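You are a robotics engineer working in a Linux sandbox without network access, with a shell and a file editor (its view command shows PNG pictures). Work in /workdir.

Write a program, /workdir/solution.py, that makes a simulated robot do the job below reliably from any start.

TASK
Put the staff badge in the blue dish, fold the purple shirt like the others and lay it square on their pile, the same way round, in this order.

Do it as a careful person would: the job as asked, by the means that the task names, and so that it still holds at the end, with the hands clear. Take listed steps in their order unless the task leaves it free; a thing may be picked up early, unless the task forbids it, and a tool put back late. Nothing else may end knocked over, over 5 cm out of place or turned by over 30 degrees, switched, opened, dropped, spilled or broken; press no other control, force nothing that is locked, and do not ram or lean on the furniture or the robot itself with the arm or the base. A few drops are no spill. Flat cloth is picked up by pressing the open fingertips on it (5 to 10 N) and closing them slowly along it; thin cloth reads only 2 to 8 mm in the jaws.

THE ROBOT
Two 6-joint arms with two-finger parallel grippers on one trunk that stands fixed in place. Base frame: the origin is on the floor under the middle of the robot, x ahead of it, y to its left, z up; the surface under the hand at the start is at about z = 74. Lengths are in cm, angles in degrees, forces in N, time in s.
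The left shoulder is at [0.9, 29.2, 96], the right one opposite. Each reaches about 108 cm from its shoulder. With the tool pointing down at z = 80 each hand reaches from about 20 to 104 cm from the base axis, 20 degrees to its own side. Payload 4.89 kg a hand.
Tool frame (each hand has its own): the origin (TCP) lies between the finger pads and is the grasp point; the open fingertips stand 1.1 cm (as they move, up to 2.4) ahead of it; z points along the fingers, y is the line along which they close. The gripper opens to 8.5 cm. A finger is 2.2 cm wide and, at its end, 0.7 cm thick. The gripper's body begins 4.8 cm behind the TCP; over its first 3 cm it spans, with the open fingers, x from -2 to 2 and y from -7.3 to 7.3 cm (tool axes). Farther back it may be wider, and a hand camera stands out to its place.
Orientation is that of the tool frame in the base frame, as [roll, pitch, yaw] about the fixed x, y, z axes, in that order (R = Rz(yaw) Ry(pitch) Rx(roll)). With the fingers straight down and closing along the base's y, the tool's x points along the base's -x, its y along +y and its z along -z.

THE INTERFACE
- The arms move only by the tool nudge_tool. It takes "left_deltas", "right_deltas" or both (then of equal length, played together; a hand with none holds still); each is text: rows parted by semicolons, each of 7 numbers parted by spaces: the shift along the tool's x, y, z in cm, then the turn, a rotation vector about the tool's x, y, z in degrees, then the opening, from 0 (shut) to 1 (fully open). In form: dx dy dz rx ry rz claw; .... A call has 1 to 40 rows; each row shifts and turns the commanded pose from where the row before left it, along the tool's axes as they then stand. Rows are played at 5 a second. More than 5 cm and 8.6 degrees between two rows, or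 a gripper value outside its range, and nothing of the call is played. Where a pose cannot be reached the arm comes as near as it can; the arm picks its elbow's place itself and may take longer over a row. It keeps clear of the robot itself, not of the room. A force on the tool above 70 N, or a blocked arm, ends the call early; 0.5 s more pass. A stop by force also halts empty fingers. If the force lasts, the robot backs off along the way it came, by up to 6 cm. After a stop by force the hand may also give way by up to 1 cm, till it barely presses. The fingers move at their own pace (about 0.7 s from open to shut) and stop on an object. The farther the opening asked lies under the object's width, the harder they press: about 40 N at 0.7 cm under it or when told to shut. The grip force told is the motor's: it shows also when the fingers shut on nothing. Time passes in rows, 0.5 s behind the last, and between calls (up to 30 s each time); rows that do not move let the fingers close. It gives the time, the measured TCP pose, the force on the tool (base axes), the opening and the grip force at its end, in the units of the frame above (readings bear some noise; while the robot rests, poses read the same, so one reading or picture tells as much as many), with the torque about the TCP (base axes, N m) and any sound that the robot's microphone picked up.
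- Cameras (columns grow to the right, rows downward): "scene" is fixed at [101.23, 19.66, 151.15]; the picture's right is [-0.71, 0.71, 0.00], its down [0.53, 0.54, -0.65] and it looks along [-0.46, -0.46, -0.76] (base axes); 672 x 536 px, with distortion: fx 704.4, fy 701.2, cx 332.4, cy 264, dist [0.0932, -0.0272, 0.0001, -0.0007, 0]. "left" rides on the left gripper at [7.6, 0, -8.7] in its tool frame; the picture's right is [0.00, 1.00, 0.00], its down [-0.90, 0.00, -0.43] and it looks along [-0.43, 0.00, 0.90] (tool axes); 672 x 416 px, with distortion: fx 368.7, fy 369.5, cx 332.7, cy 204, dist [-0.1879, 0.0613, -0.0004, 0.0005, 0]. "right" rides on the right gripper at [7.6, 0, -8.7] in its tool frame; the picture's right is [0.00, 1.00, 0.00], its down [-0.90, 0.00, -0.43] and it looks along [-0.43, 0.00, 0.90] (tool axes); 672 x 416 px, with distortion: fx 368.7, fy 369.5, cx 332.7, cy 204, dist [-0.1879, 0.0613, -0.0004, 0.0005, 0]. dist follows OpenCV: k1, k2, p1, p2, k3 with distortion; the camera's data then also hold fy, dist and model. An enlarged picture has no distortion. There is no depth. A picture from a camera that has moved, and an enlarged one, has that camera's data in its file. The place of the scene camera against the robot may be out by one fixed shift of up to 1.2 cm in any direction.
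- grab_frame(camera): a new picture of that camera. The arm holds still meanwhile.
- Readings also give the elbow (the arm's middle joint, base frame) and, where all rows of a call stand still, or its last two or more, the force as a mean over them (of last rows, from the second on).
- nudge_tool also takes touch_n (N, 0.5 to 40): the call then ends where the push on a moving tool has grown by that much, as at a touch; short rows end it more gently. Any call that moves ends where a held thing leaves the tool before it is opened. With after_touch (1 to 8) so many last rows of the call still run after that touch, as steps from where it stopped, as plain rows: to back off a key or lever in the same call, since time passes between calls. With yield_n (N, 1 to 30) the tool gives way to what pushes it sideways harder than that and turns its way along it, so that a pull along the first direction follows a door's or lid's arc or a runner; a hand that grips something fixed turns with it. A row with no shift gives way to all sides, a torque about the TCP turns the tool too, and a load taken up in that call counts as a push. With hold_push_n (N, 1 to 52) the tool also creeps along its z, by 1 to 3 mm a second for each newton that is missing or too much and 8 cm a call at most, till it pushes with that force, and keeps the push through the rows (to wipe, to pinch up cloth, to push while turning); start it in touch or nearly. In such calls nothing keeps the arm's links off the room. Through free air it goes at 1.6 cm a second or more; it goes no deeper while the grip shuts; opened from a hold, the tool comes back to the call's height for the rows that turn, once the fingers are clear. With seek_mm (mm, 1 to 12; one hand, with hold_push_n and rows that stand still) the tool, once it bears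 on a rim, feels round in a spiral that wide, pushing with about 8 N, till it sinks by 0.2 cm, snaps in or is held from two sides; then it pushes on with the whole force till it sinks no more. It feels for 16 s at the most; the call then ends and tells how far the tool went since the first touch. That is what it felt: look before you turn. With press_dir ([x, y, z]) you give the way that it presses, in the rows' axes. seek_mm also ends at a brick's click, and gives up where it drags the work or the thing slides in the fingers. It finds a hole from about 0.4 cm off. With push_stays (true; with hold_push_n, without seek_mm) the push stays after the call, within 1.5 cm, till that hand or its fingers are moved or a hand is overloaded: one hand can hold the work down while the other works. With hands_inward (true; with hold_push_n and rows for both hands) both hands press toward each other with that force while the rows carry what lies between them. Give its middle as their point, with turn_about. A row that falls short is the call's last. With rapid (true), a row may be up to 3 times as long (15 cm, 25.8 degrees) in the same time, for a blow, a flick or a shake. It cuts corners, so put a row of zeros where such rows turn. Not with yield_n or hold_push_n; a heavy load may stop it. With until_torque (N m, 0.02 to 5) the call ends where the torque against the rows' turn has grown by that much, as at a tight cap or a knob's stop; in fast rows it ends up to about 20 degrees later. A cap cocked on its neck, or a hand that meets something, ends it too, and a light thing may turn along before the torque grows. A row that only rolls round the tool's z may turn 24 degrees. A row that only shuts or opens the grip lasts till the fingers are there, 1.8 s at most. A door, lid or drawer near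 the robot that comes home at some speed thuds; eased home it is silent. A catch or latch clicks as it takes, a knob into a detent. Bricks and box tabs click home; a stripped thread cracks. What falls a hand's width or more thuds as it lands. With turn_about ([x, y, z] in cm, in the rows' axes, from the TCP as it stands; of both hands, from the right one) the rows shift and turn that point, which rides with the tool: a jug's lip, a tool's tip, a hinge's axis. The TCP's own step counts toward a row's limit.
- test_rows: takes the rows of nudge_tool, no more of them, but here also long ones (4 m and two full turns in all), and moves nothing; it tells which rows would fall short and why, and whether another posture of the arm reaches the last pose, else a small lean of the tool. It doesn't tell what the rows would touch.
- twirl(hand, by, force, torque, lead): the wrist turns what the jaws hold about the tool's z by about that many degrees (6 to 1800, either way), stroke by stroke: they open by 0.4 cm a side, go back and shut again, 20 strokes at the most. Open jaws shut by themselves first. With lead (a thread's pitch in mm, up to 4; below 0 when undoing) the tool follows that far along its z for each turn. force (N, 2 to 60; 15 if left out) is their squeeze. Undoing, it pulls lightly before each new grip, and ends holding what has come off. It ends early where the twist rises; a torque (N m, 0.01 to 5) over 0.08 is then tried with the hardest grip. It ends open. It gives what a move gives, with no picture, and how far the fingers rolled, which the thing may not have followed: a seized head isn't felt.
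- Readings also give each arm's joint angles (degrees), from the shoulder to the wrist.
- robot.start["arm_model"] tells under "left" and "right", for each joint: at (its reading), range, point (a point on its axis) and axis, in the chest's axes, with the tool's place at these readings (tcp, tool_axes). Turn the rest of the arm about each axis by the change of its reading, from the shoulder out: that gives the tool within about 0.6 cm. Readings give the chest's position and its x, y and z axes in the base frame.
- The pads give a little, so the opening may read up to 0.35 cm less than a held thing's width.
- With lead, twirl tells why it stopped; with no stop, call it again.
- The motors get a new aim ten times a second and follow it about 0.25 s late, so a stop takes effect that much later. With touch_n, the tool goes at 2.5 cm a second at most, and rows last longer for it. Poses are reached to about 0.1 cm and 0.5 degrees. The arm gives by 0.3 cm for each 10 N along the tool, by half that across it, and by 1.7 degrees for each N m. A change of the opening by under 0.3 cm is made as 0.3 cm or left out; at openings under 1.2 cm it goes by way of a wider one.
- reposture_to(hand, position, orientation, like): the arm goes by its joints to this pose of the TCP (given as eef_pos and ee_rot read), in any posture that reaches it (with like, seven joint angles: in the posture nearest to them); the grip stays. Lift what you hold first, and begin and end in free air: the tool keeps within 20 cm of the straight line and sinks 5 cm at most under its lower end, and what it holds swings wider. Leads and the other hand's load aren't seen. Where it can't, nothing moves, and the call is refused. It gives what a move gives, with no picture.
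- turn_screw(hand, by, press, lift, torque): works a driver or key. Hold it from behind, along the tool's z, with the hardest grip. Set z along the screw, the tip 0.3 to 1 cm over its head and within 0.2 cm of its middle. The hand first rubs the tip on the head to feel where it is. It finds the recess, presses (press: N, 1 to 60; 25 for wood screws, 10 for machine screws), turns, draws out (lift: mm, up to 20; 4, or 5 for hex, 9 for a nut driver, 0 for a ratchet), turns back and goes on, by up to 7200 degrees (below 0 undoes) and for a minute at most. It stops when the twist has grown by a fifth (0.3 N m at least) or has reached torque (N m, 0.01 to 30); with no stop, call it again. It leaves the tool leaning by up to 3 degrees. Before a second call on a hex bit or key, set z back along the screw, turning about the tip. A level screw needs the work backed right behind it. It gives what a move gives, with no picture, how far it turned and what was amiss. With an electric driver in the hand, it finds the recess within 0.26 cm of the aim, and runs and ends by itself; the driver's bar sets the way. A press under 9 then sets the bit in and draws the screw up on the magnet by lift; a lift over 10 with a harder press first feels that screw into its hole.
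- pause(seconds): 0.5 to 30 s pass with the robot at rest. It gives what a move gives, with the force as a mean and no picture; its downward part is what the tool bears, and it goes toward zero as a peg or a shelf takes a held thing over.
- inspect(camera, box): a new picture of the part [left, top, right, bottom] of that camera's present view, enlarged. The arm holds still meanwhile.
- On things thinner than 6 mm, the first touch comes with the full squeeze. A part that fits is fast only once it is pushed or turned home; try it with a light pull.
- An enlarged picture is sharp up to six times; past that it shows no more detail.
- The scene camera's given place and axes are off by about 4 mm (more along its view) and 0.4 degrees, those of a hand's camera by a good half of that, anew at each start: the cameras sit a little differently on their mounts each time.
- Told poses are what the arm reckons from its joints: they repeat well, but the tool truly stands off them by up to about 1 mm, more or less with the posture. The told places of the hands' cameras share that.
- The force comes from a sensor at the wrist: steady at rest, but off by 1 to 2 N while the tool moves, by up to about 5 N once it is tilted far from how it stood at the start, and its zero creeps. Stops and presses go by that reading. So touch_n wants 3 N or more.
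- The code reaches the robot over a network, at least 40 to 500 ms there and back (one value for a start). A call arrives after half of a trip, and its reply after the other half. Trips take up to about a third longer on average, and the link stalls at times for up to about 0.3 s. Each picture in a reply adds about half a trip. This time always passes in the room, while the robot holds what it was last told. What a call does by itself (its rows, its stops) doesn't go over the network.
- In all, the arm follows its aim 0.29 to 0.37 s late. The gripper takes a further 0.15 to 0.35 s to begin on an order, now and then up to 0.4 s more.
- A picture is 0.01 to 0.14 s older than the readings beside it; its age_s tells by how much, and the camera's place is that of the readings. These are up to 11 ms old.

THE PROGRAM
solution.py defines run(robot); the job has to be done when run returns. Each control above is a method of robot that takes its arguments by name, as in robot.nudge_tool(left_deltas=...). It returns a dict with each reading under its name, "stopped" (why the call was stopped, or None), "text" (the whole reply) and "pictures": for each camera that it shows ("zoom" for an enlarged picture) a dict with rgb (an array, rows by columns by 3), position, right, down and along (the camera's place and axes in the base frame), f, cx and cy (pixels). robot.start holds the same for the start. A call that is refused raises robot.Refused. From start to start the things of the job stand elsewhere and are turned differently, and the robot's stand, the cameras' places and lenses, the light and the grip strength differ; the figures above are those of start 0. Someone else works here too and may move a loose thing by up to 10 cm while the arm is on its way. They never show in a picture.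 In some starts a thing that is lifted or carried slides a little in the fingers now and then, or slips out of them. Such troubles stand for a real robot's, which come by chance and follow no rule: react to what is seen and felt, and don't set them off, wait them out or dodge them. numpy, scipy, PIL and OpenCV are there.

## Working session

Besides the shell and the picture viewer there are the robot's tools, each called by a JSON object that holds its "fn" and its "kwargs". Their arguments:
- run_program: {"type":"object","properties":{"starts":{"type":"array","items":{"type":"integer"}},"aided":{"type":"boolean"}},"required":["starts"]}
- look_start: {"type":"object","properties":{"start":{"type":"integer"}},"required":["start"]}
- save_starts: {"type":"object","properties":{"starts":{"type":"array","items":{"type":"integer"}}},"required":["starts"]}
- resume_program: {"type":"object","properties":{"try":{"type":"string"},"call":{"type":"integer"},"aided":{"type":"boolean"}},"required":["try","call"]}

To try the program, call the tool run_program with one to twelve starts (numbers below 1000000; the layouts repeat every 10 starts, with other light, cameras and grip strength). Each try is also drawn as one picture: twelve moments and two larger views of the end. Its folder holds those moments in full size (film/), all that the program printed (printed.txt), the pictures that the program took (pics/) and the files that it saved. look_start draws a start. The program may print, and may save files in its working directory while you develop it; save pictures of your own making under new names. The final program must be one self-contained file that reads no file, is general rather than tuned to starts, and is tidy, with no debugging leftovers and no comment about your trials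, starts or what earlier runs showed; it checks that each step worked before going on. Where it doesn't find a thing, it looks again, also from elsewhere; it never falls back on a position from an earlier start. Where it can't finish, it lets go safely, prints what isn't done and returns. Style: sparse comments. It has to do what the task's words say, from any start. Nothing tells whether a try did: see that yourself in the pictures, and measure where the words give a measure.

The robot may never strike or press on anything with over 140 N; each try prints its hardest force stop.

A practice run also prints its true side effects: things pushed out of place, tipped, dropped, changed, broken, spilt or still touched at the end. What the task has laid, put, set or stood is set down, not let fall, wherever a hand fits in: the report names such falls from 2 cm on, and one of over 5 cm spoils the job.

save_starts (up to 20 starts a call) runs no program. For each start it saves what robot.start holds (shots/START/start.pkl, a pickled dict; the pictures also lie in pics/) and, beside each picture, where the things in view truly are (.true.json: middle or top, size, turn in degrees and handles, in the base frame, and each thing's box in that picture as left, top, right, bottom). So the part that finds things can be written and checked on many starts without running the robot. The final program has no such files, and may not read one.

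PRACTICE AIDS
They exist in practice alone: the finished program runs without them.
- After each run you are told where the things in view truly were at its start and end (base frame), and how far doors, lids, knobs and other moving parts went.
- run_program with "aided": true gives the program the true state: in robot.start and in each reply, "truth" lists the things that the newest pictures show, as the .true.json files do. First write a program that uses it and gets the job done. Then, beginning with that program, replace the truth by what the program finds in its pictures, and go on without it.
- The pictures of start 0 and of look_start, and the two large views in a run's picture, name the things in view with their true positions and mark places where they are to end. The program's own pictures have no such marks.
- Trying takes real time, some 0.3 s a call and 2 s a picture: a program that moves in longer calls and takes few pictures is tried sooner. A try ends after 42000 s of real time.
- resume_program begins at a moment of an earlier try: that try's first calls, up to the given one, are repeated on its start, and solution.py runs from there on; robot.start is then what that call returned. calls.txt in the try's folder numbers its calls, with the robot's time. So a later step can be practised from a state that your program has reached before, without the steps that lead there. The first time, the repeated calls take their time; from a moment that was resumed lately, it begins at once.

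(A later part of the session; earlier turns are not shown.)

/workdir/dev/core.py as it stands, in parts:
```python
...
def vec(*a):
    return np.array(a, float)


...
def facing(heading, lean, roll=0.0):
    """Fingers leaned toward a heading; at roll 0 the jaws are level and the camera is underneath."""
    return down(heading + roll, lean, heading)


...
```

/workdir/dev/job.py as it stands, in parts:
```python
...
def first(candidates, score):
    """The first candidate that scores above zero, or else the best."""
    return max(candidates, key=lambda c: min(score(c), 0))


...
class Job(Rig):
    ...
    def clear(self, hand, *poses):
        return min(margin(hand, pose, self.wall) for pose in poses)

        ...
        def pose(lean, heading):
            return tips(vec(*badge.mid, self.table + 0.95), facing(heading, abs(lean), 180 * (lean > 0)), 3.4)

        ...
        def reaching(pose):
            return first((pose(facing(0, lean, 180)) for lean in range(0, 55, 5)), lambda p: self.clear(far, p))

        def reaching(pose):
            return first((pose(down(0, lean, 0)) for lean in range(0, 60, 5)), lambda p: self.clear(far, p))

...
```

```bash
cd /workdir/dev; cat job.py
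```

```text
INSET = 3.0
SHIRT = 68.5
COLLAR_OUT = 10.3


def first(candidates, score):
    """The first candidate that scores above zero, or else the best."""
    return max(candidates, key=lambda c: min(score(c), 0))


def together(*paths):
    """Joins lists of legs so that they are played side by side."""
    return [{k: v for leg in legs for k, v in leg.items()} for legs in itertools.zip_longest(*paths, fillvalue={})]


def within(inner, outer, slack):
    """Whether one rectangle lies inside another."""
    for axis, size in ((outer.yaw, outer.long), (outer.yaw + 90, outer.short)):
        a = math.radians(inner.yaw - axis)
        half = (inner.long * abs(math.cos(a)) + inner.short * abs(math.sin(a))) / 2
        if abs((inner.mid - outer.mid) @ along(axis)[:2]) + half > size / 2 + slack:
            return False
    return True


class Job(Rig):
    def note(self, *what):
        pass

    def clear(self, hand, *poses):
        return min(margin(hand, pose, self.wall) for pose in poses)

    def lookout(self, hand, shift=0.0):
        y = SIDE[hand] * 21 + shift
        return (*aim(vec(52, y, 136), vec(88, y, 74)), JAW)

    def overhead(self, hand, x, y, height=50):
        """A view down on a spot of the table, from as near above it as the arm allows."""
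        views = (aim(vec(x - back, y, self.table + height), vec(x + 5, y, self.table)) for back in range(14, 42, 2))
        return (*first(views, lambda pose: self.clear(hand, pose) - 1), JAW)

    def survey(self):
        """Finds the pile, the table's limits and its height."""
        for shift in (0, 14, min(0, self.pos["right"][1] + 21) / 2):
            self.go({h: self.lookout(h, shift) for h in HANDS})
            pics = [self.look(h) for h in HANDS]
            piles, heaps = zip(*(find_garments(p, 74) for p in pics))
            pile = piles[0] or piles[1]
            heap = heaps[0] if heaps[1] is None else heaps[1]
            if pile and heap is not None:
                break
        else:
            raise Trouble("the pile or the loose shirt is not in sight")
        self.pile_top = match_height(pics, pile.mid, 11, np.arange(68, 90, 0.25))[0]
        v, top = find_table(pics[0], self.pile_top - 3, heap)
        free = v.depth(top) * (np.hypot(v.x - 6, v.y - 42) < 86) * (v.y < pile.mid[1]) * (v.y > heap[1])
        spot = vec(*v.best(free), self.pile_top + 0.5)
        self.go({"left": tips(spot + 8 * UP, down())}, {"left": tips(spot, down())})
        if not self.go({"left": tips(spot - 12 * UP, down())}, step=0.4, touch_n=4):
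            raise Trouble("the table was not felt")
        self.table = self.tip("left")[2] + 0.03 * self.force("left")[2]
        self.edge, end = table_limits(*find_table(pics[1], self.table, heap))
        self.wall = end - 0.3
        self.go({"left": (self.pos["left"] + 15 * UP,)},
                {"left": self.overhead("left", *pile.mid, 54)})
        pic = self.look("left")
        v = TopView(pic, self.pile_top - 0.5, around(pile.mid, 26))
        self.pile = v.box(v.blobs(v.cloth, 300)[0])
        self.edge = (self.edge + 0.3 + table_limits(*find_table(pic, self.table, heap))[0]) / 2
        self.heap = heap
        self.note("survey", self.table, self.edge, self.wall, self.pile_top, self.pile, heap)
        return pics

    def bench(self):
        return (self.edge + 0.5, self.edge + 55), (self.wall, self.pile.mid[1] - self.pile.short / 2)

    def near(self, point, half=17):
        (x0, x1), ys = around(point, half)
        return (max(x0, self.edge - 0.5), x1), ys

    def find_small_things(self, pics):
        """The badge and the dish; looks afresh, and from elsewhere, while one is missing."""
        badge = dish = None
        for shift in (None, 0, -8, 10):
            if shift is not None:
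                self.go({"right": (self.pos["right"] + UP * max(0, self.table + 22 - self.pos["right"][2]),)},
                        {"right": self.lookout("right", max(shift, self.wall + 46))})
                pics = [self.look(c) for c in ("scene", "left", "right")]
            for pic in reversed(pics):
                badge = badge or find_badge(pic, self.table + 0.8, self.bench(), plain=bool(shift))
                dish = dish or find_dish(pic, self.table, self.bench())
            if badge and dish:
                return badge, dish
        raise Trouble("the badge or the dish is not in sight")

    def over_dish(self, dish, lean):
        """The badge goes across the dish, the fingers leaning toward the wall to keep the wrist off it."""
        heading = (dish.yaw + 90) % 180 - 180
        at = vec(*dish.mid, self.table + 1.3)
        if lean > 0:
            options = [facing(heading, lean + more, 180) for more in (0, 4, 8, 12)]
        else:
            options = [facing(heading, more - lean) for more in (0, 4, 8)]
        return first((tips(at, r, 3.4) for r in options), lambda pose: self.clear("right", pose))

    def badge_grip(self, badge, dish):
        """A leaning grip that suits both the badge and the dish."""
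        def pose(lean, heading):
            return tips(vec(*badge.mid, self.table + 0.95), facing(heading, abs(lean), 180 * (lean > 0)), 3.4)

        options = [(sign * lean, badge.yaw + half) for sign in (1, -1) for lean in (30, 36, 20) for half in (0, 180)]
        lean, heading = first(options, lambda o: min(
            self.clear("right", pose(*o), gaze(pose(*o)[1], vec(*badge.mid, self.table), 27)),
            1 + self.clear("right", self.over_dish(dish, o[0])) - 10 * abs(
                abs(self.over_dish(dish, o[0])[1][2, 2]) - math.cos(math.radians(o[0])))))
        return pose(lean, heading), lean

    def close_look(self, finder, z, thing, pose, rise=0.2):
        """Looks at a thing from near, and follows it if it has been moved."""
        for _ in range(3):
            view = gaze(pose(thing)[1], vec(*thing.mid, self.table), 27, rise)
            if self.go({"right": view}):
                return None, None
            pic = self.look("right")
            seen = finder(pic, z, self.near(thing.mid))
            if seen is None or np.linalg.norm(seen.mid - thing.mid) < 3:
                return seen, pic
            thing = seen
        return None, None

    def take_badge(self, badge, dish):
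        self.go({"right": (*gaze(self.badge_grip(badge, dish)[0][1], vec(*badge.mid, self.table), 27), 6.5)})
        badge, _ = self.close_look(lambda *a: find_badge(*a) or find_badge(*a, plain=True), self.table + 0.9, badge,
                                   lambda b: self.badge_grip(b, dish)[0])
        if badge is None:
            return None
        (p, r, _), lean = self.badge_grip(badge, dish)
        self.note("badge", badge, lean)
        self.go({"right": (p + 8 * UP, r, 5.8 if within(badge, dish, 3) else 6.5)}, {"right": (p + 2.5 * UP,)})
        if self.go({"right": (p,)}, step=0.5, touch_n=7) and self.pos["right"][2] > p[2] + 1.2:
            return None
        self.go({"right": (None, None, 0.8)})
        return lean if 1.2 < self.width("right") < 4.2 else None

    def put_badge(self, dish, lean):
        """Gives the dish once the badge has been let go in it."""
        def held():
            return self.pos["right"] + self.rot["right"][:, 2] * reach(3.4)

        r = self.over_dish(dish, lean)[1]
        lane = vec(min(held()[0], self.edge + 10), (held()[1] + dish.mid[1]) / 2, self.table + 10)
        if self.go({"right": (self.pos["right"] + 5 * UP,), "step": 2.5}, {"right": tips(lane, r, 3.4)[:2]}):
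            return None
        seen, pic = self.close_look(find_dish, self.table, dish, lambda d: self.over_dish(d, lean), 0.29)
        if seen is None and self.width("right") > 1.2:
            seen = next(filter(None, (find_dish(self.look(c), self.table, self.bench()) for c in ("left", "scene"))), None)
            seen = dish if seen is None or np.linalg.norm(seen.mid - dish.mid) < 2.5 else seen
        if self.width("right") < 1.2:
            return None
        p, r, _ = self.over_dish(seen, lean)
        if pic:
            way, top = along(seen.yaw + 90), held() + 0.65 * UP
            p = p - way * np.clip((find_band(pic, top) - top) @ way, -1.5, 1.5)
        self.note("dish", seen, p)
        if self.go({"right": (p + 7 * UP, r)}, {"right": (p + 2.4 * UP,)}):
            return None
        self.go({"right": (p - UP,)}, step=0.4, touch_n=4)
        self.go({"right": (None, None, self.width("right") + 1.2)})
        self.go({"right": (self.pos["right"] + 4 * UP,), "step": 2}, {"right": (*gaze(r, vec(*seen.mid, self.table), 27), JAW)})
        return seen

    def stow_badge(self, pics):
        for _ in range(6):
            badge, self.dish = self.find_small_things(pics)
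            lean = self.take_badge(badge, self.dish)
            dish = self.put_badge(self.dish, lean) if lean else None
            pics = []
            if dish:
                pic = self.look("right")
                self.dish = find_dish(pic, self.table, self.near(dish.mid)) or dish
                badge = find_badge(pic, self.table + 1.3, self.near(dish.mid), plain=True)
                self.note("placed", badge, self.dish)
                if badge and within(badge, self.dish, -0.2):
                    return
            else:
                self.go({"right": (None, None, 6.5)})
        raise Trouble("the badge is not in the dish")

    def holding(self, *hands):
        return all(self.width(h) > 0.06 for h in hands)

    def pinch(self, grips, opening=4.5, lift=0.0):
        """Presses open fingertips on cloth and shuts them; grips maps a hand to a spot and an orientation."""
        low = {h: tips(vec(*spot, self.table + 0.3 + lift), r, opening) for h, (spot, r) in grips.items()}
        self.go({h: (p + 12 * UP, r, w) for h, (p, r, w) in low.items()}, {h: (p + 3 * UP,) for h, (p, _, _) in low.items()})
        self.go(low, step=0.5, touch_n=11)
        self.go({h: (self.pos[h] + 0.15 * UP, None, 0.0) for h in grips})
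        return self.holding(*grips)

    def pick_shirt(self):
        self.go({"right": (self.pos["right"] + vec(0, 6, 6),)},
                {"right": self.overhead("right", self.heap[0] - 3, max(self.heap[1] + 8, self.wall + 26))})
        v = TopView(self.look("right"), self.table + 1.5, self.bench())
        blob = v.blobs(v.opened(v.cloth, 0.5), 150)[0]
        spots = find_lobe(v, blob)
        spot = spots[0] + 1.3 * unit(spots[0] - v.points(blob).mean(0))
        self.note("lobes", spots, spot)
        self.go({"left": self.watch("left", 30)})
        return self.pinch({"right": (spot, down())})

    def hang_axis(self, holder):
        return vec(66, SIDE[holder] * 10 + 3)

    def watch(self, hand, bearing):
        r = facing(-SIDE[hand] * bearing, 60)
        eye = vec(*self.hang_axis(OTHER[hand]), self.table + 43) - 38 * along(-SIDE[hand] * bearing)
        return eye - r @ CAM_AT, r, JAW

    def hang(self, hand):
        """Lifts the shirt clear and gives the ends that hang lowest."""
        other, axis = OTHER[hand], self.hang_axis(hand)
        stopped = self.go({hand: (self.pos[hand] + vec(-5, 0, 35), facing(-SIDE[hand] * 20, 30)), other: self.watch(other, 80)},
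                          {hand: tips(vec(*axis, self.table + 96), facing(-SIDE[hand] * 20, 90)), other: self.watch(other, 104)},
                          {"rows": 3})
        if stopped or not self.holding(hand):
            return []
        pics = [self.look(other)]
        for bearing in (82, 60):
            self.go({other: self.watch(other, bearing)})
            pics.append(self.look(other))
        ends = hanging_ends(pics, axis)
        self.note("tips", ends)
        return ends

    def catch(self, hand, end):
        """Takes a hanging end in the air, one finger going between it and the rest."""
        r, across = facing(end.heading, 60), along(end.heading + 90)
        p = end.point + 3.6 * UP + 0.7 * along(end.heading)
        self.go({hand: (p - 11 * r[:, 2] - 8 * along(end.heading), r, JAW)}, {hand: (p - 11 * r[:, 2] - 2 * along(end.heading),)})
        v = SideView(self.look(hand), end.point, end.heading)
        i = min(v.ends(), key=lambda k: np.linalg.norm(v.point(k) - end.point), default=None)
        if i is not None and np.linalg.norm(v.point(i) - end.point) < 4:
            sides = np.clip(v.s[v.lobe(i, 3.0)], v.s[i] - 3.2, v.s[i] + 3.2)
            out = np.sign((end.point[:2] - self.hang_axis(OTHER[hand])) @ across[:2])
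            p = p + across * out * max(sides.mean() * out, (sides * out).min() + JAW / 2 - 0.9)
            self.note("catch", v.point(i), sides, p)
        self.go({hand: (p - 7 * r[:, 2],)}, {hand: (p,)}, step=3)
        self.go({hand: (p + 0.4 * r[:, 2], None, 0.0)}, {"rows": 4})
        return self.holding(hand)

    def pair(self, x, z, half, rots, y=None, **leg):
        """A leg for both hands, their fingertips side by side; z counts from the table."""
        y = self.lane if y is None else y
        return {**{h: tips(vec(x, y + SIDE[h] * half, self.table + z), rots[h]) for h in HANDS}, **leg}

    def leaning(self, lean, spots, roll=0.0):
        """Both hands leaned ahead, each turned aside as far as the given places need."""
        def score(hand, r):
            return self.clear(hand, *(tips(vec(x, self.lane + SIDE[hand] * half, self.table + z), r) for x, z, half in spots))

        return {h: first((facing(heading, lean, -SIDE[h] * roll) for heading in (0, -10, -20, 10, -30, -40, 20)),
                         lambda r: score(h, r)) for h in HANDS}

    def take_cuffs(self):
        if not self.pick_shirt():
            return False
        ends = self.hang("right")
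        lobes = [e for e in ends[1:] if e.point[2] < ends[0].point[2] + 15]
        if not lobes:
            return False
        return self.catch("left", max(lobes, key=lambda e: np.linalg.norm((e.point - ends[0].point)[:2])))

    def choose_lane(self):
        pile = self.pile.mid[1] - self.pile.short / 2
        a = math.radians(self.dish.yaw)
        dish = self.dish.mid[1] + (self.dish.long * abs(math.sin(a)) + self.dish.short * abs(math.cos(a))) / 2
        self.lane = pile - np.clip((pile - dish) / 2, 24.5, 28.5)

    def lay_hem(self):
        """From the cuffs: lays the hem over the front edge and drops the rest behind it."""
        e, length = self.edge, 41.5
        rots = self.leaning(55, [(e - 8, 41, 36), (e + 18, 30, 36), (e + 12, 60, 37)])
        if self.go(self.pair(e + 12, 60, 30, rots)):
            return False
        self.go(self.pair(e + 12, 60, 38, rots), step=0.4, touch_n=3.5)
        half = (self.tip("left")[1] - self.tip("right")[1]) / 2 - 0.8
        self.note("span", 2 * half)
        if not self.holding(*HANDS):
            return False
        self.go(self.pair(e - 4, 58, half, rots), self.pair(e - 8, 56, half, rots, step=2), self.pair(e - 8, length, half, rots, step=3))
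        self.note("hem down")
        low = self.leaning(45, [(e + 31, 7, 19), (e + 32.5, 22, half - 1)])
        self.go(self.pair(e + 5, length, half, rots), self.pair(e + 19, 33, half, rots),
                self.pair(e + 32.5, 22, half - 1, low), self.pair(e + 31, 7, 19, low), step=3.5)
        done = self.holding(*HANDS)
        self.go({h: (self.pos[h] + 0.5 * UP, None, 5.0) for h in HANDS}, {h: (self.pos[h] + 2 * UP,) for h in HANDS} | {"rows": 3},
                {h: (self.pos[h] + vec(-6, 0, 16),) for h in HANDS})
        return done

    def front_pictures(self, hands):
        targets = {h: vec(self.edge, self.lane + SIDE[h] * 15, self.table) for h in hands}
        self.go({h: (*aim(t + vec(-24, SIDE[h] * 4, 26), t, -SIDE[h] * LEFT), JAW) for h, t in targets.items()})
        return {h: self.look(h) for h in hands}

    def lip(self, pic):
        return SideView(pic, vec(self.edge - 1.5, self.lane), 0, (self.table - 25, self.table))

    def overhang(self, pic, y):
        """How much cloth hangs over the front edge at y; below zero where it ends short of the edge."""
        v = self.lip(pic)
        hang = self.table + 0.6 - np.median(v.low[abs(self.lane + v.s - y) < 1.2])
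        if hang < 1.0:
            top = TopView(pic, self.table, ((self.edge - 2, self.edge + 12), (y - 1, y + 1)))
            hang = self.edge - top.x[top.cloth].min(initial=self.edge + 12)
        return hang

    def hem_corners(self, hands):
        """For each hand the y of a spot inside its hem corner, and the overhang there."""
        corners = {}
        for h, pic in self.front_pictures(hands).items():
            v = self.lip(pic)
            end = (SIDE[h] * v.s[v.low < self.table - 0.6]).max(initial=0)
            y = self.lane + SIDE[h] * ((end if end > 17 else 22) - INSET)
            corners[h] = y, self.overhang(pic, y)
        return corners

    def shift_hem(self, corners):
        """Pulls hem corners along the table until a finger's length hangs over the edge."""
        self.go({h: (self.pos[h] + vec(8, 0, 4),) for h in corners})
        self.pinch({h: (vec(self.edge + 3 - min(hang, 0), y), down()) for h, (y, hang) in corners.items()}, 4.0)
        self.go({h: (self.pos[h] + UP,) for h in corners},
                {h: (self.pos[h] + vec(hang - 4.2, 0, 1),) for h, (_, hang) in corners.items()}, step=2)
        self.let_go(corners)

    def let_go(self, hands, opening=3.0, back=8.0):
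        self.go({h: (self.pos[h] - 0.3 * self.rot[h][:, 2], None, opening) for h in hands},
                {**{h: (self.pos[h] - 1.2 * self.rot[h][:, 2],) for h in hands}, "rows": 3},
                {h: (self.pos[h] - back * self.rot[h][:, 2],) for h in hands})

    def hook(self, hand, y, hang, roll):
        """Legs that hook one finger under cloth that hangs over the edge and lift it as the jaws shut."""
        def poses(r):
            normal = r[:, 1] * np.sign(r[2, 1])
            deep = np.clip(hang + 1.3, 4.2, JAW * normal[2] - 0.6)
            face = -0.5 - 1.1 * abs(r[0, 0])
            lower = [(-6, 3, JAW), (-5, -deep, JAW), (face + 1.9, -deep, JAW), (face + 1.7, -3.9, JAW),
                     (face, -3.0, JAW), (face, -1.2, JAW / 2), (face, 0.4, 0)]
            return [tips(vec(self.edge + x, y, self.table + z) + normal * w / 2, r, w) for x, z, w in lower]

        options = (facing(heading, lean, roll) for lean in (70, 65, 60, 55) for heading in (0, -10, -20, -30, -40, -50))
        path = first(map(poses, options), lambda p: self.clear(hand, *p))
        paces = ({}, {}, {"step": 3}, {"step": 1.5}, {"rows": 2}, {"rows": 3}, {"rows": 3})
        return [{hand: pose, **pace} for pose, pace in zip(path, paces)] + [{"rows": 3}]

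    def take_hem(self):
        """Gives how far inside the hem the hands hold it."""
        depth = {}
        for _ in range(5):
            corners = self.hem_corners([h for h in HANDS if h not in depth])
            self.note("hem", corners)
            if min(c[1] for c in corners.values()) < -10:
                break
            wrong = {h: c for h, c in corners.items() if not 1.6 < c[1] < 6.4}
            if wrong:
                self.shift_hem(wrong)
                continue
            self.go(*together(*(self.hook(h, *c, -SIDE[h] * 90) for h, c in corners.items())))
            self.note("edge grasp")
            depth.update({h: c[1] - 0.6 for h, c in corners.items() if self.holding(h)})
            if len(depth) == 2:
                return depth

    def lay_face_down(self, depth):
        """From the hem: lays the shirt chest down, the shoulders over the front edge, and folds the hem up to them."""
        e = self.edge
        self.half = half = (self.tip("left")[1] - self.tip("right")[1]) / 2
        length = SHIRT - np.mean(list(depth.values())) - COLLAR_OUT
        self.fold = fold = e - COLLAR_OUT + self.pile.long + 1
        panel = e + length - fold - 1
        rots = self.leaning(60, [(e - 6, length, half), (e + 4, 68, half), (fold + 6, panel + 3, half), (e + 22, 42, half)], 90)
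        low = self.leaning(55, [(fold - panel, 2, half), (fold - 8, 14, half)], 90)
        self.go({h: (self.pos[h] + vec(1, 0, 8),) for h in HANDS}, self.pair(e + 10, 30, half, rots), self.pair(e + 4, 68, half, rots))
        self.note("hem hang")
        self.go(self.pair(e - 6, 66, half, rots, step=2.5), self.pair(e - 6, length - 1, half, rots, step=3),
                self.pair(e + 5, length - 1, half, rots), *(self.pair(e + length - lag(z, 7), z, half, rots) for z in (46, 36)),
                self.pair(fold + 6, panel + 3, half, rots),
                *(self.pair(fold - panel + lag(z), z, half, low if z < 16 else rots) for z in (panel - 1, 14, 7, 1.8)), step=3.5)
        self.note("hem laid")
        done = self.holding(*HANDS)
        self.let_go(HANDS)
        return done

    def nip(self, spot, r, opening, layers):
        """The pose that has the lower open fingertip on cloth of so many layers."""
        return tips(vec(*spot, self.table + 0.1 * layers + 1.1 * abs(r[2, 0]) + opening / 2 * abs(r[2, 1])), r, opening)

    def fold_side(self, far, hang):
        """Folds one side over: its own hand takes the far corner, the other hand the shoulder."""
        near, side, crease = OTHER[far], SIDE[far], self.pile.short / 2
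        rim = self.half + INSET + 0.3
        if far == "left":
            rim = min(rim, self.pile.mid[1] - self.pile.short / 2 - 1.6 - self.lane)
        x, opening = self.fold - 3.0, 4.5

        def arc(held, angle, lift=0.0):
            radius = held - crease - 0.9 * angle / 180
            a = math.radians(angle)
            return self.lane + side * (crease + radius * math.cos(a)), self.table + radius * math.sin(a) + 0.6 + angle / 130 + lift

        def reaching(pose):
            return first((pose(facing(0, lean, 180)) for lean in range(0, 55, 5)), lambda p: self.clear(far, p))

        def reaching(pose):
            return first((pose(down(0, lean, 0)) for lean in range(0, 60, 5)), lambda p: self.clear(far, p))

        p, r, _ = reaching(lambda r: self.nip((x, self.lane + side * (rim - opening / 2)), r, opening, 3))
        hook = self.hook(near, self.lane + side * self.half, hang, side * 90)
        self.go(*together([{far: (p + 14 * UP, r, opening)}, {far: (p + 3 * UP,)}], hook))
        self.note("shoulder")
        self.go({far: (p,)}, step=0.5, touch_n=11)
        self.go({far: (self.pos[far] + 0.15 * UP, None, 0.0)})
        self.note("corner", x, rim)
        if not self.holding(*HANDS):
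            return False
        start, xn = self.rot[near], self.tip(near)[0]
        legs = []
        for angle in (45, 90, 135, 180):
            goal = vec(x, *arc(rim - opening + 0.6, angle))
            legs.append({far: reaching(lambda r: tips(goal + 1.1 * abs(r[2, 0]) * UP, r)),
                         near: tips(vec(xn, *arc(self.half, angle)), start @ turn(UP, side * angle))})
        self.go(*legs, step=2.5)
        self.note("folded")
        self.go({far: (self.pos[far] - side * 0.3 * LEFT, None, 3.0), near: (self.pos[near] - 0.3 * self.rot[near][:, 2], None, 2.5)},
                {far: (self.pos[far] - side * 1.5 * LEFT,), near: (self.pos[near] - 1.2 * self.rot[near][:, 2],), "rows": 3},
                {far: (self.pos[far] + vec(0, -side * 5, 1),), near: (self.pos[near] - 7 * self.rot[near][:, 2],), "rows": 3},
                {far: (self.pos[far] + vec(-4, -side * 3, 14),), near: (self.pos[near] + vec(-12, -side * 6, 12),)})
        return True

    def fold_sides(self):
        pics = self.front_pictures(HANDS)
        hangs = {h: self.overhang(pics[h], self.lane + SIDE[h] * self.half) for h in HANDS}
        self.note("shoulders", hangs, [self.overhang(pics["left"], self.lane + u) for u in (0, 4, 7, 10, 14, 17, 20, 23)])
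        return all(self.fold_side(h, hangs[h]) for h in ("right", "left"))
```

```bash
cd /workdir/dev; cat vis.py
```

```text
def project(pic, points):
    d = np.asarray(points, float) - pic["position"]
    depth = d @ pic["along"]
    x, y = (d @ pic[k] / np.maximum(depth, 1e-3) for k in ("right", "down"))
    r2 = x * x + y * y
    k1, k2, p1, p2, k3 = pic.get("dist", (0,) * 5)
    gain = 1 + r2 * (k1 + r2 * (k2 + r2 * k3))
    u = pic["f"] * (x * gain + 2 * p1 * x * y + p2 * (r2 + 2 * x * x)) + pic["cx"]
    v = pic.get("fy", pic["f"]) * (y * gain + p1 * (r2 + 2 * y * y) + 2 * p2 * x * y) + pic["cy"]
    return np.where(((depth > 0.5) & (r2 < 1.9))[..., None], np.stack([u, v], -1), -1e3)


def rays(pic, pixels):
    lens = np.array([[pic["f"], 0, pic["cx"]], [0, pic.get("fy", pic["f"]), pic["cy"]], [0, 0, 1]])
    flat = cv2.undistortPoints(np.asarray(pixels, float).reshape(-1, 1, 2), lens, vec(*pic.get("dist", (0,) * 5)))[:, 0]
    d = flat[:, :1] * pic["right"] + flat[:, 1:] * pic["down"] + pic["along"]
    return d / np.linalg.norm(d, axis=1, keepdims=True)


def colours(pic):
    """Per pixel: log red/green, log blue/green, log brightness, and 1 where the fingers don't hide the view."""
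    if "colours" not in pic:
        c = np.log(cv2.GaussianBlur(np.asarray(pic["rgb"], np.float32), (0, 0), 0.7) + 6)
        a, b, light = c[..., 0] - c[..., 1], c[..., 2] - c[..., 1], c.mean(-1)
        dull = (abs(a) < 0.2) & (abs(b) < 0.2) & (a - b < 0.3)
        dull[:225] = False
        parts, _ = ndimage.label(ndimage.binary_opening(dull, iterations=2))
        low = parts[-4]
        fingers = ndimage.binary_dilation(np.isin(parts, low[low > 0]), iterations=3) & pic.get("on_hand", False)
        pic["colours"] = np.dstack([a, b, light, ~fingers]).astype(np.float32)
    return pic["colours"]


def purple(c):
    return (c[..., 0] > 0.12) & (c[..., 1] > 0.22)


def disc(radius):
    n = int(round(radius))
    return cv2.getStructuringElement(cv2.MORPH_ELLIPSE, (2 * n + 1, 2 * n + 1))


class TopView:
    """A picture laid flat on a level plane; rows run along x and columns along y."""

    def __init__(self, pic, z, box, scale=4):
        self.pic, self.z, self.scale = pic, z, scale
        self.x, self.y = np.meshgrid(*(np.arange(lo, hi, 1 / scale) for lo, hi in box), indexing="ij")
        uv = project(pic, np.dstack([self.x, self.y, np.full_like(self.x, z)])).astype(np.float32)
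        c = cv2.remap(colours(pic), uv[..., 0], uv[..., 1], cv2.INTER_LINEAR)
        self.a, self.b, self.light = c[..., 0], c[..., 1], c[..., 2]
        self.seen = c[..., 3] > 0.9
        self.cloth = purple(c) & self.seen

    def opened(self, mask, cm):
        return cv2.morphologyEx(mask.astype(np.uint8), cv2.MORPH_OPEN, disc(cm * self.scale)) > 0

    def closed(self, mask, cm):
        return cv2.morphologyEx(mask.astype(np.uint8), cv2.MORPH_CLOSE, disc(cm * self.scale)) > 0

    def depth(self, mask):
        return ndimage.distance_transform_edt(mask) / self.scale

    def area(self, mask):
        return mask.sum() / self.scale ** 2

    def points(self, mask):
        return np.column_stack([self.x[mask], self.y[mask]])

    def best(self, score):
        i = np.unravel_index(np.argmax(score), score.shape)
        return vec(self.x[i], self.y[i])

    def blobs(self, mask, least, most=1e9):
        """Filled regions within an area range, the largest first."""
        parts, _ = ndimage.label(ndimage.binary_fill_holes(mask))
        sizes = np.bincount(parts.ravel())[1:] / self.scale ** 2
        return [parts == i + 1 for i in np.argsort(-sizes) if least <= sizes[i] <= most]

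    def whole(self, mask):
        rim = ndimage.binary_dilation(mask, iterations=2)
        return self.seen[rim].mean() > 0.995 and not (rim[[0, -1]].any() or rim[:, [0, -1]].any())

    def box(self, mask):
        """The tightest rectangle round a region; its yaw is that of the longer side."""
        mid, (p, q), angle = cv2.minAreaRect(self.points(mask).astype(np.float32))
        yaw = (angle + (0 if p >= q else 90) + 90) % 180 - 90
        long, short = max(p, q), min(p, q)
        return Box(vec(*mid), long, short, yaw, self.area(mask) / max(long * short, 1e-6))


Box = namedtuple("Box", "mid long short yaw fill")
ROOM = ((35, 125), (-100, 80))


def around(point, half):
    return (point[0] - half, point[0] + half), (point[1] - half, point[1] + half)


def find_dish(pic, table, box):
    v = TopView(pic, table + 1.8, box, 4 if box[1][1] - box[1][0] > 40 else 10)
    blue = v.closed((v.a < 0.02) & (v.b > 0.3) & (v.b > 0.55 + 0.15 * v.a) & v.seen, 0.6)
    for blob in v.blobs(v.opened(ndimage.binary_fill_holes(blue), 1.0), 60, 190):
        b = v.box(blob)
        if b.fill > 0.8 and b.long < 2 * b.short and v.whole(blob):
            return b


def find_badge(pic, z, box, plain=False):
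    """The white block with a green band, its middle at height z."""
    v = TopView(pic, z, box, 5 if box[1][1] - box[1][0] > 40 else 12)
    green = (v.a < -0.12) & (v.b < 0.12) & v.seen
    warmth = v.a - v.b
    wood = (warmth > 0.3) & (v.a > 0.05) & v.seen
    if not wood.any():
        return None
    white = (abs(v.a) < 0.2) & (v.b < 0.27) & (warmth < np.median(warmth[wood]) - 0.26) & v.seen
    white &= v.light > np.median(v.light[wood]) + 0.1
    found = []
    for blob in v.blobs(v.opened(ndimage.binary_fill_holes(v.closed(green | white, 0.35)), 0.6), 8, 42):
        b = v.box(blob)
        if b.fill > 0.72 and 4.2 < b.long < 8.5 and b.short < 5.8 and (0.03 < green[blob].mean() < 0.5 or plain):
            found.append(b)
    return min(found, key=lambda b: abs(b.long / b.short - 1.6) / 4 - b.fill, default=None)


def find_band(pic, point):
    """The middle of the green band on a badge that is held about a point."""
    v = TopView(pic, point[2], around(point, 5), 12)
    bands = v.blobs(v.closed((v.a < -0.2) & (v.b < 0.05), 0.3), 2, 9)
    return vec(*v.box(bands[0]).mid, point[2]) if bands else point


def find_table(pic, z, sample):
    """The table top's mask, by its colour next to a point on it."""
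    v = TopView(pic, z, ROOM)
    near = (np.hypot(v.x - sample[0], v.y - sample[1]) < 22) & v.seen & ~v.cloth
    a, b = np.median(v.a[near]), np.median(v.b[near])
    top = v.opened((v.a > 0.4 * a) & (v.b < 0.62 * b) & (v.b > b - 0.35) & v.seen, 0.5)
    return v, max(v.blobs(top, 0), key=lambda m: (m & near).sum()) & top


def table_limits(v, top):
    """Where the table's front edge and its right end are."""
    cols = np.flatnonzero(top.sum(0) > 5 * v.scale)
    first = top[:, cols].argmax(0)
    clear = v.seen[np.maximum(first - 4, 0), cols]
    edge = np.percentile(v.x[first[clear], 0], 35)
    rows = np.flatnonzero((v.x[:, 0] > edge + 3) & (v.x[:, 0] < edge + 25) & top.any(1))
    return edge, np.percentile(v.y[0, top[rows].argmax(1)], 15)


def find_garments(pic, table):
    """The pile's rectangle and the middle of the loose shirt."""
    v = TopView(pic, table + 3, ROOM, 3)
    pile = heap = None
    for blob in v.blobs(v.opened(v.cloth, 0.7), 150):
        b = v.box(blob)
        if b.fill > 0.87 and v.whole(blob):
            pile = pile or b
        elif heap is None and b.fill < 0.84:
            heap = v.points(blob).mean(0)
    return pile, heap


def match_height(pics, mid, half, heights):
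    """The height at which two pictures agree best about a patch."""
    scores = []
    for z in heights:
        views = [TopView(p, z, around(mid, half), 3) for p in pics]
        both = views[0].seen & views[1].seen
        marks = [(v.light - cv2.GaussianBlur(v.light, (0, 0), 8))[both] for v in views]
        scores.append(np.corrcoef(*marks)[0, 1] if both.sum() > 200 else -1)
    return heights[int(np.argmax(scores))], max(scores)


def find_lobe(v, blob):
    """The middle of the nearest part that sticks out of a heap."""
    bulk = v.opened(blob, 0.62 * v.depth(blob).max())
    depth = v.depth(blob)
    lobes = v.blobs(v.opened(blob & ~bulk, 1.0), 14)
    spots = [v.points(m & (depth > min(2.6, depth[m].max() - 0.4))).mean(0) for m in lobes]
    return sorted(spots, key=lambda p: p[0])


class SideView:
    """A picture laid on an upright plane through a spot; low is the lower outline of the cloth in it."""

    def __init__(self, pic, spot, heading=None, heights=(60, 175)):
        self.eye, self.spot = pic["position"], vec(*spot[:2], 0)
        self.across = unit(np.cross(UP, self.spot - self.eye)) if heading is None else along(heading + 90)
        self.s, self.z = np.arange(-32, 32, 0.25), np.arange(*heights, 0.25)
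        uv = project(pic, self.spot + self.s[:, None, None] * self.across + self.z[:, None] * UP).astype(np.float32)
        c = cv2.remap(colours(pic), uv[..., 0], uv[..., 1], cv2.INTER_LINEAR)
        self.seen = c[..., 3] > 0.9
        parts, count = ndimage.label(ndimage.binary_opening(purple(c) & self.seen))
        weight = ndimage.sum(np.ones_like(parts) * (self.z - self.z[0]), parts, range(1, count + 2))
        self.cloth = parts == 1 + np.argmax(weight)
        self.low = np.where(self.cloth.any(1), self.z[self.cloth.argmax(1)], np.inf)

    def point(self, i):
        return self.spot + self.s[i] * self.across + self.low[i] * UP

    def ray(self, i):
        return unit(self.point(i) - self.eye)

    def lobe(self, i, rise):
        """The first and last column of the lobe that ends in column i, up to a height above its end."""
        runs, _ = ndimage.label(self.low <= self.low[i] + rise)
        return np.flatnonzero(runs == runs[i])[[0, -1]]

    def free(self, i):
        """How far up the lobe hangs apart from the rest."""
        return min(self.low[max(i - 22, 0):i + 1].max(), self.low[i:i + 23].max(), self.low[i] + 9) - self.low[i]

    def ends(self):
        """The columns in which the outline points down."""
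        found = []
        for i in np.flatnonzero((self.low == ndimage.minimum_filter1d(self.low, 13)) & np.isfinite(self.low)):
            a, b = np.clip(self.lobe(i, 0.3), i - 6, i + 6)
            if self.seen[i, max(self.cloth[i].argmax() - 3, 0)] and all(abs((a + b) // 2 - k) > 7 for k in found):
                found.append((a + b) // 2)
        return found


End = namedtuple("End", "point free heading")


def hanging_ends(pics, axis):
    """The ends of a hanging cloth that several pictures share, the lowest first, each with its clearest view."""
    views = [SideView(p, axis) for p in pics]
    matches = []
    for columns in itertools.product(*(v.ends() + [None] for v in views)):
        used = [(v, i) for v, i in zip(views, columns) if i is not None]
        if len(used) > 1:
            sides = [(np.eye(3) - np.outer(v.ray(i), v.ray(i)), v.eye) for v, i in used]
            point = np.linalg.solve(sum(m for m, _ in sides), sum(m @ eye for m, eye in sides))
            miss = max(np.linalg.norm(m @ (point - eye)) for m, eye in sides)
            if miss < 0.35 * len(used) + 0.3 and np.linalg.norm(point[:2] - axis) < 20:
                matches.append((miss - 2 * len(used), point, used))
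    ends, taken = [], []
    for _, point, used in sorted(matches, key=lambda m: m[0]):
        if not any(u in taken for u in used):
            taken += used
            v, i = max(used, key=lambda u: u[0].free(u[1]))
            ends.append(End(point, v.free(i), math.degrees(math.atan2(*v.ray(i)[1::-1]))))
    return sorted(ends, key=lambda e: e.point[2])
```

```bash
cd /workdir/dev; cat hook.py; echo ------; cat x1.py; echo -----; cat x2.py; echo -----; cat chk5.py; echo ----; cat ov.py
```

```text
import os, re, time, pickle
T0 = time.time()
np.set_printoptions(precision=1, suppress=True, linewidth=200)
def fmt(v):
    if isinstance(v, (float, np.floating)): return "%.1f" % v
    if isinstance(v, dict): return "{" + ", ".join("%s:%s" % (k, fmt(x)) for k, x in v.items()) + "}"
    if isinstance(v, (list, tuple, np.ndarray)): return "(" + " ".join(fmt(x) for x in v) + ")"
    return str(v)
NUM = re.findall(r"start(\d+)", os.getcwd())
NUM = int(NUM[-1]) if NUM else -1
KEEP = ("table", "edge", "wall", "pile_top", "pile", "heap", "dish", "lane", "half", "fold")
class Dev(Job):
    calls = 0
    def note(self, *what):
        s = " | ".join("%s %s w%.2f F%s" % (h[0], fmt(self.tip(h)), self.width(h), fmt(self.force(h))) for h in HANDS)
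        print("#%d t%.0f r%.0f" % (self.calls, self.last["t"], time.time() - T0), " ".join(fmt(w) for w in what), "||", s, flush=True)
        if what[0] in self.snap:
            self.look("scene"); self.shirt()
    snap = ()
    def shirt(self):
        for t in self.truth:
            if t["name"] == "purple work shirt":
                print("    true own", fmt(t["own_corners"]), "neck", fmt(t["neck"]), "top", t["top_z"], flush=True)
                return t
    def look(self, camera):
        self.calls += 1
        r = self.robot.grab_frame(camera=camera)
        self.truth = r.get("truth", [])
        pic = dict(r["pictures"][camera], on_hand=camera != "scene")
        return {**pic, **{k: vec(*pic[k]) for k in ("position", "right", "down", "along")}}
    def go(self, *legs, step=4.5, spin=8.0, **options):
        path = self.plan(legs, step, spin)
        self.calls += math.ceil(max(map(len, path.values())) / 40)
        for h, poses in path.items():
            m = [margin(h, p, getattr(self, "wall", -58.5)) for p in poses]
            if min(m) < -0.7:
                i = int(np.argmin(m)); q, sp, rt = posture(h, *poses[i][:2])
                print("    WARN #%d" % self.calls, h, "row %d/%d m %.1f" % (i, len(m), m[i]), fmt(poses[i][0]), fmt(q), "spare %.1f right %.1f" % (sp, rt))
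        out = Job.go(self, *legs, step=step, spin=spin, **options)
        if out and "as was asked" not in out: print("    STOP #%d" % self.calls, out[:110])
        elif not out:
            for h, poses in path.items():
                if np.linalg.norm(poses[-1][0] - self.pos[h]) > 0.9: print("    SHORT #%d" % self.calls, h, fmt(poses[-1][0]), fmt(self.pos[h]))
        return out
    def save(self):
        pickle.dump({k: (tuple(getattr(self, k)) if k in ("pile", "dish") else getattr(self, k)) for k in KEEP if hasattr(self, k)}, open("/workdir/tmp/state_%d.pkl" % NUM, "wb"))
    def load(self):
        for k, v in pickle.load(open("/workdir/tmp/state_%d.pkl" % NUM, "rb")).items():
            setattr(self, k, Box(*v) if k in ("pile", "dish") else v)
    def top_views(self):
        e = self.edge
        self.go({h: self.overhead(h, e + 14, self.lane + SIDE[h] * 15, 52) for h in HANDS})
        pics = {h: self.look(h) for h in HANDS}
        self.shirt()
        return pics
------


def run(robot):
    j = Dev(robot)
    j.snap = ("tips", "span", "hem down", "hem", "edge grasp", "hem hang", "collar down", "collar laid", "hem laid")
    j.stow_badge(j.survey())
    j.choose_lane(); j.save()
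    d = j.take_cuffs() and j.lay_hem() and j.take_hem()
    if not (d and j.lay_face_down(d)):
        j.note("failed"); return
    j.save()
    j.fold_sides()
    j.top_views()
    j.note("end")
-----


def run(robot):
    j = Dev(robot); j.load(); j.calls = 69
    j.snap = ("hem laid", "shoulders", "corner", "folded")
    j.lay_face_down({"left": 5.0, "right": 5.5})
    j.save()
    j.fold_sides()
    j.top_views()
    j.note("end")
-----
import sys, glob, numpy as np, io, contextlib
from fake import Fake
from cam import load
G={}; exec(open('/workdir/solution.py').read(),G); globals().update({k:v for k,v in G.items() if k!='load'})
for n in range(10):
    f=Fake(n); o=f.off
    class T(Dev):
        def survey(s):
            s.table=74; s.edge=59.9+o[0]; s.wall=-58.5+o[1]; s.pile_top=77.3; s.pile=Box(vec(79.2,29)+o,35.5,28.8,0,.9); s.heap=vec(84.8,-19.6)+o
            s.go({h:s.lookout(h) for h in HANDS}); f.floor=3.4; return [1]
        def pick_shirt(s):
            f.floor=.3
            s.go({"right": (s.pos["right"] + vec(0, 6, 6),)},{"right": s.overhead("right", s.heap[0] - 3, max(s.heap[1] + 8, s.wall + 26))})
            s.go({"left": s.watch("left", 30)})
            return s.pinch({"right": (vec(77.5,-9.5)+o, down())})
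        def hem_corners(s,hands):
            Dev.hem_corners(s,hands); s.k=getattr(s,'k',0)+1
            return {h:(s.lane+SIDE[h]*20,5.5) for h in hands}
        def save(s): pass
        def overhang(s,*a): return 4.5
    b,d=f.things['staff badge'],f.things['dish']
    B=Box(vec(*b['centre'][:2]),5.6,3.4,b['yaw'],1); D=Box(vec(*d['top'][:2]),12,9,(d['yaw']+180)%180-90,1)
    def fb(pic,z,box,plain=False):
        if abs(z-75.3)<.01: return B._replace(mid=D.mid,yaw=D.yaw+90)
        return B if z<76 else None
    G['find_badge']=fb; G['find_dish']=lambda *a:D
    G['hanging_ends']=lambda *a:[End(vec(64,-15,100),5,-80),End(vec(74,-4,107),5,(-68,-92)[n%2])]
    G['Dev']=T
    buf=io.StringIO()
    with contextlib.redirect_stdout(buf): G['run'](f)
    L=buf.getvalue().split('\n')
    print(n,round(f.t),); print('\n'.join(l for l in L if 'WARN' in l))
    if str(n) in sys.argv: print('\n'.join(l[:170] for l in L))
----
import sys,glob
from cam import *
from mont import mont
# ov.py run x0 x1 y0 y1 z cols width names...   (names ending in ! are shown raw)
R='../runs/%s/pics/'%sys.argv[1]; b=list(map(float,sys.argv[2:7]))
ims=[]
for n in sys.argv[9:]:
    f=glob.glob(R+'%03d_*.png'%int(n.strip('!')))[0]
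    ims.append(f if n.endswith('!') else ortho(load(f),b[4],*b[:4],9)[:,:,::-1].copy())
mont(ims,'../tmp/m.png',int(sys.argv[7]),int(sys.argv[8]))
```

```bash
cd /workdir/dev; python3 - <<'E'
s=open('job.py').read()
s=s.replace('''        def reaching(pose):
            return first((pose(facing(0, lean, 180)) for lean in range(0, 55, 5)), lambda p: self.clear(far, p))

''','')
s=s.replace("lambda p: self.clear(far, p))\n\n        p, r, _ = reaching","lambda p: self.clear(far, p) - 1)\n\n        p, r, _ = reaching")
s=s.replace("{far: (self.pos[far] + vec(0, -side * 5, 1),), near:","{far: (self.pos[far] + vec(-1.5, -side * 4, 1.5),), near:")
s=s.replace("{far: (self.pos[far] + vec(-4, -side * 3, 14),)","{far: (self.pos[far] + vec(-9, -side * 3, 14),)")
open('job.py','w').write(s)
E
cat core.py vis.py job.py hook.py x1.py > ../solution.py; python3 chk5.py; cat core.py vis.py job.py hook.py x2.py > ../solution.py
```

```text
0 140

1 142

2 141

3 143
    WARN #53 left row 16/30 m -0.7 (66.2 -45.8 72.4) (47.9 104.2 0.0 164.2 88.2 -91.0) spare -0.4 right -17.1
4 142
    WARN #37 right row 8/22 m -0.8 (77.1 -58.3 108.4) (-24.9 18.6 106.0 179.4 86.0 -2.8) spare 32.4 right -61.3
5 142

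6 141
    WARN #50 right row 2/4 m -0.9 (45.4 -39.9 89.5) (-14.3 12.5 161.8 221.8 93.9 -100.3) spare 68.4 right -45.2
7 143
    WARN #33 right row 20/21 m -0.7 (75.2 -55.3 135.4) (-18.6 7.4 78.2 140.1 99.3 6.6) spare 18.3 right -56.2
    WARN #58 left row 14/34 m -0.8 (88.1 2.8 90.5) (17.1 76.9 0.0 76.9 90.0 17.1) spare -0.5 right 18.5
8 142
    WARN #50 right row 2/4 m -0.9 (45.4 -39.7 89.5) (-13.8 12.6 161.7 221.7 94.2 -100.0) spare 68.3 right -45.1
9 143
```

{"fn": "resume_program", "kwargs": {"try": "014_start2", "call": 69, "aided": true}}

```text
start 2: the program ran to its end; ended at 170 s after 22 calls; force stops 0; side effects: none; picture: runs/015_start2/film.png
truly, at the start (base frame, cm): staff badge middle [76.8, -7.5, 74.8], turned -28.0 degrees; dish top [82.4, -46.5, 74.4], turned -69.0 degrees; purple work shirt middle [89.8, -24.8, 77.7], its own corners (two of the hem, then the upper outer ends) [[80.0, -28.8, 74.2], [89.3, -21.5, 74.3], [80.7, -13.5, 74.1], [85.0, -30.5, 74.1]], the middle of its top edge [100.5, -14.6, 74.2], 14% lying open; blue dish middle [82.4, -46.5, 75.2], turned -69.0 degrees; folded purple shirt middle [84.7, 23.9, 76.9], turned -89.0 degrees; folded purple shirt middle [86.5, 23.2, 74.9], turned -91.0 degrees
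truly, at the end (base frame, cm): staff badge middle [82.8, -46.5, 75.2], turned -69.0 degrees; dish top [82.4, -46.5, 74.4], turned -69.0 degrees; purple work shirt middle [74.2, -14.2, 74.8], its own corners (two of the hem, then the upper outer ends) [[64.8, 6.9, 75.0], [62.2, -23.4, 75.9], [68.7, -32.4, 74.1], [63.9, 7.2, 74.9]], the middle of its top edge [63.7, -17.5, 64.9], 33% lying open
#70 t130 r1426 hem hang || l (69.2 4.7 142.0) w0.41 F(0.2 0.5 1.4) | r (69.3 -35.3 142.1) w0.41 F(-1.5 -0.1 -0.1)
#71 t139 r1689 hem laid || l (66.9 4.9 76.0) w0.41 F(-0.1 0.2 2.7) | r (67.1 -35.3 76.0) w0.41 F(-1.1 -0.5 1.1)
    true own ((64.7 6.7 76.1) (64.4 -36.6 76.6) (73.4 -39.8 74.1) (63.6 7.3 75.6)) neck (63.5 -16.6 64.8) top 78.8
#76 t143 r1775 shoulders {left:4.7, right:3.2} (10.1 10.6 9.6 8.8 8.3 6.8 4.8 2.3) || l (49.2 -0.3 91.5) w8.53 F(-0.1 -0.7 1.7) | r (49.2 -30.2 91.5) w8.53 F(-0.5 -0.4 0.0)
    true own ((64.3 7.3 75.3) (63.5 -37.2 73.4) (73.4 -39.8 74.1) (63.4 7.6 75.2)) neck (63.4 -16.6 64.8) top 78.4
#78 t150 r1875 shoulder || l (64.5 -35.5 74.7) w0.49 F(1.0 1.9 5.9) | r (88.7 -36.4 77.2) w4.47 F(0.1 0.1 -0.2)
#80 t153 r2021 corner 88.7 23.5 || l (64.5 -35.5 74.7) w0.49 F(1.7 1.7 5.3) | r (88.7 -36.4 74.6) w0.49 F(0.0 2.6 6.1)
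    true own ((64.8 6.8 75.0) (62.4 -36.9 75.4) (72.7 -39.9 74.1) (63.9 7.1 75.0)) neck (63.0 -18.0 65.3) top 78.2
#82 t159 r2257 folded || l (64.5 -25.0 76.0) w0.49 F(1.3 1.9 5.8) | r (88.7 -25.6 75.9) w0.43 F(-1.5 -0.1 1.6)
    true own ((64.8 6.8 75.0) (63.1 -22.4 76.5) (68.7 -31.4 75.0) (63.9 7.1 75.0)) neck (62.9 -18.1 65.9) top 80.0
    SHORT #85 left (88.7 5.5 79.6) (64.9 -9.1 89.6)
    SHORT #85 right (62.5 4.9 75.3) (72.5 -12.3 88.3)
#85 t164 r2393 shoulder || l (66.5 -9.4 87.9) w3.31 F(-23.7 0.5 -1.2) | r (73.3 -12.3 86.4) w5.25 F(22.7 -0.5 3.0)
#88 t167 r2404 corner 88.7 23.0 || l (66.9 -9.2 87.7) w0.00 F(-0.6 0.2 1.7) | r (73.4 -12.4 86.5) w5.25 F(-0.5 0.2 0.5)
    true own ((64.8 6.9 75.0) (62.2 -23.4 75.9) (68.7 -32.4 74.1) (63.9 7.2 74.9)) neck (63.7 -17.5 64.9) top 79.3
    true own ((64.8 6.9 75.0) (62.2 -23.4 75.9) (68.7 -32.4 74.1) (63.9 7.2 74.9)) neck (63.7 -17.5 64.9) top 79.3
#92 t170 r2417 end || l (68.5 -0.2 116.2) w8.53 F(0.3 0.6 -0.4) | r (71.9 -30.2 115.8) w8.53 F(0.7 0.3 -0.7)
```

```bash
cd /workdir/dev; ls ../runs/015_start2/pics | grep png | tr '\n' ' '; cat ../runs/015_start2/calls.txt | cut -c1-120 | tail -25
```

```text
095_scene.png 098_left.png 099_right.png 100_scene.png 105_scene.png 107_scene.png 112_scene.png 114_left.png 115_right.png 67 119.9 s grab_frame
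68 120.1 s grab_frame
69 125.9 s nudge_tool
70 130.2 s nudge_tool
71 138.9 s nudge_tool
72 139.0 s grab_frame
73 141.0 s nudge_tool
74 142.6 s nudge_tool
75 142.7 s grab_frame
76 142.8 s grab_frame
77 143.1 s grab_frame
78 149.9 s nudge_tool
79 151.8 s nudge_tool
80 153.4 s nudge_tool
81 153.5 s grab_frame
82 159.2 s nudge_tool
83 159.3 s grab_frame
84 162.3 s nudge_tool
85 164.2 s nudge_tool
86 165.5 s nudge_tool
87 167.1 s nudge_tool
88 167.2 s grab_frame
89 169.8 s nudge_tool
90 169.9 s grab_frame
91 170.1 s grab_frame
```

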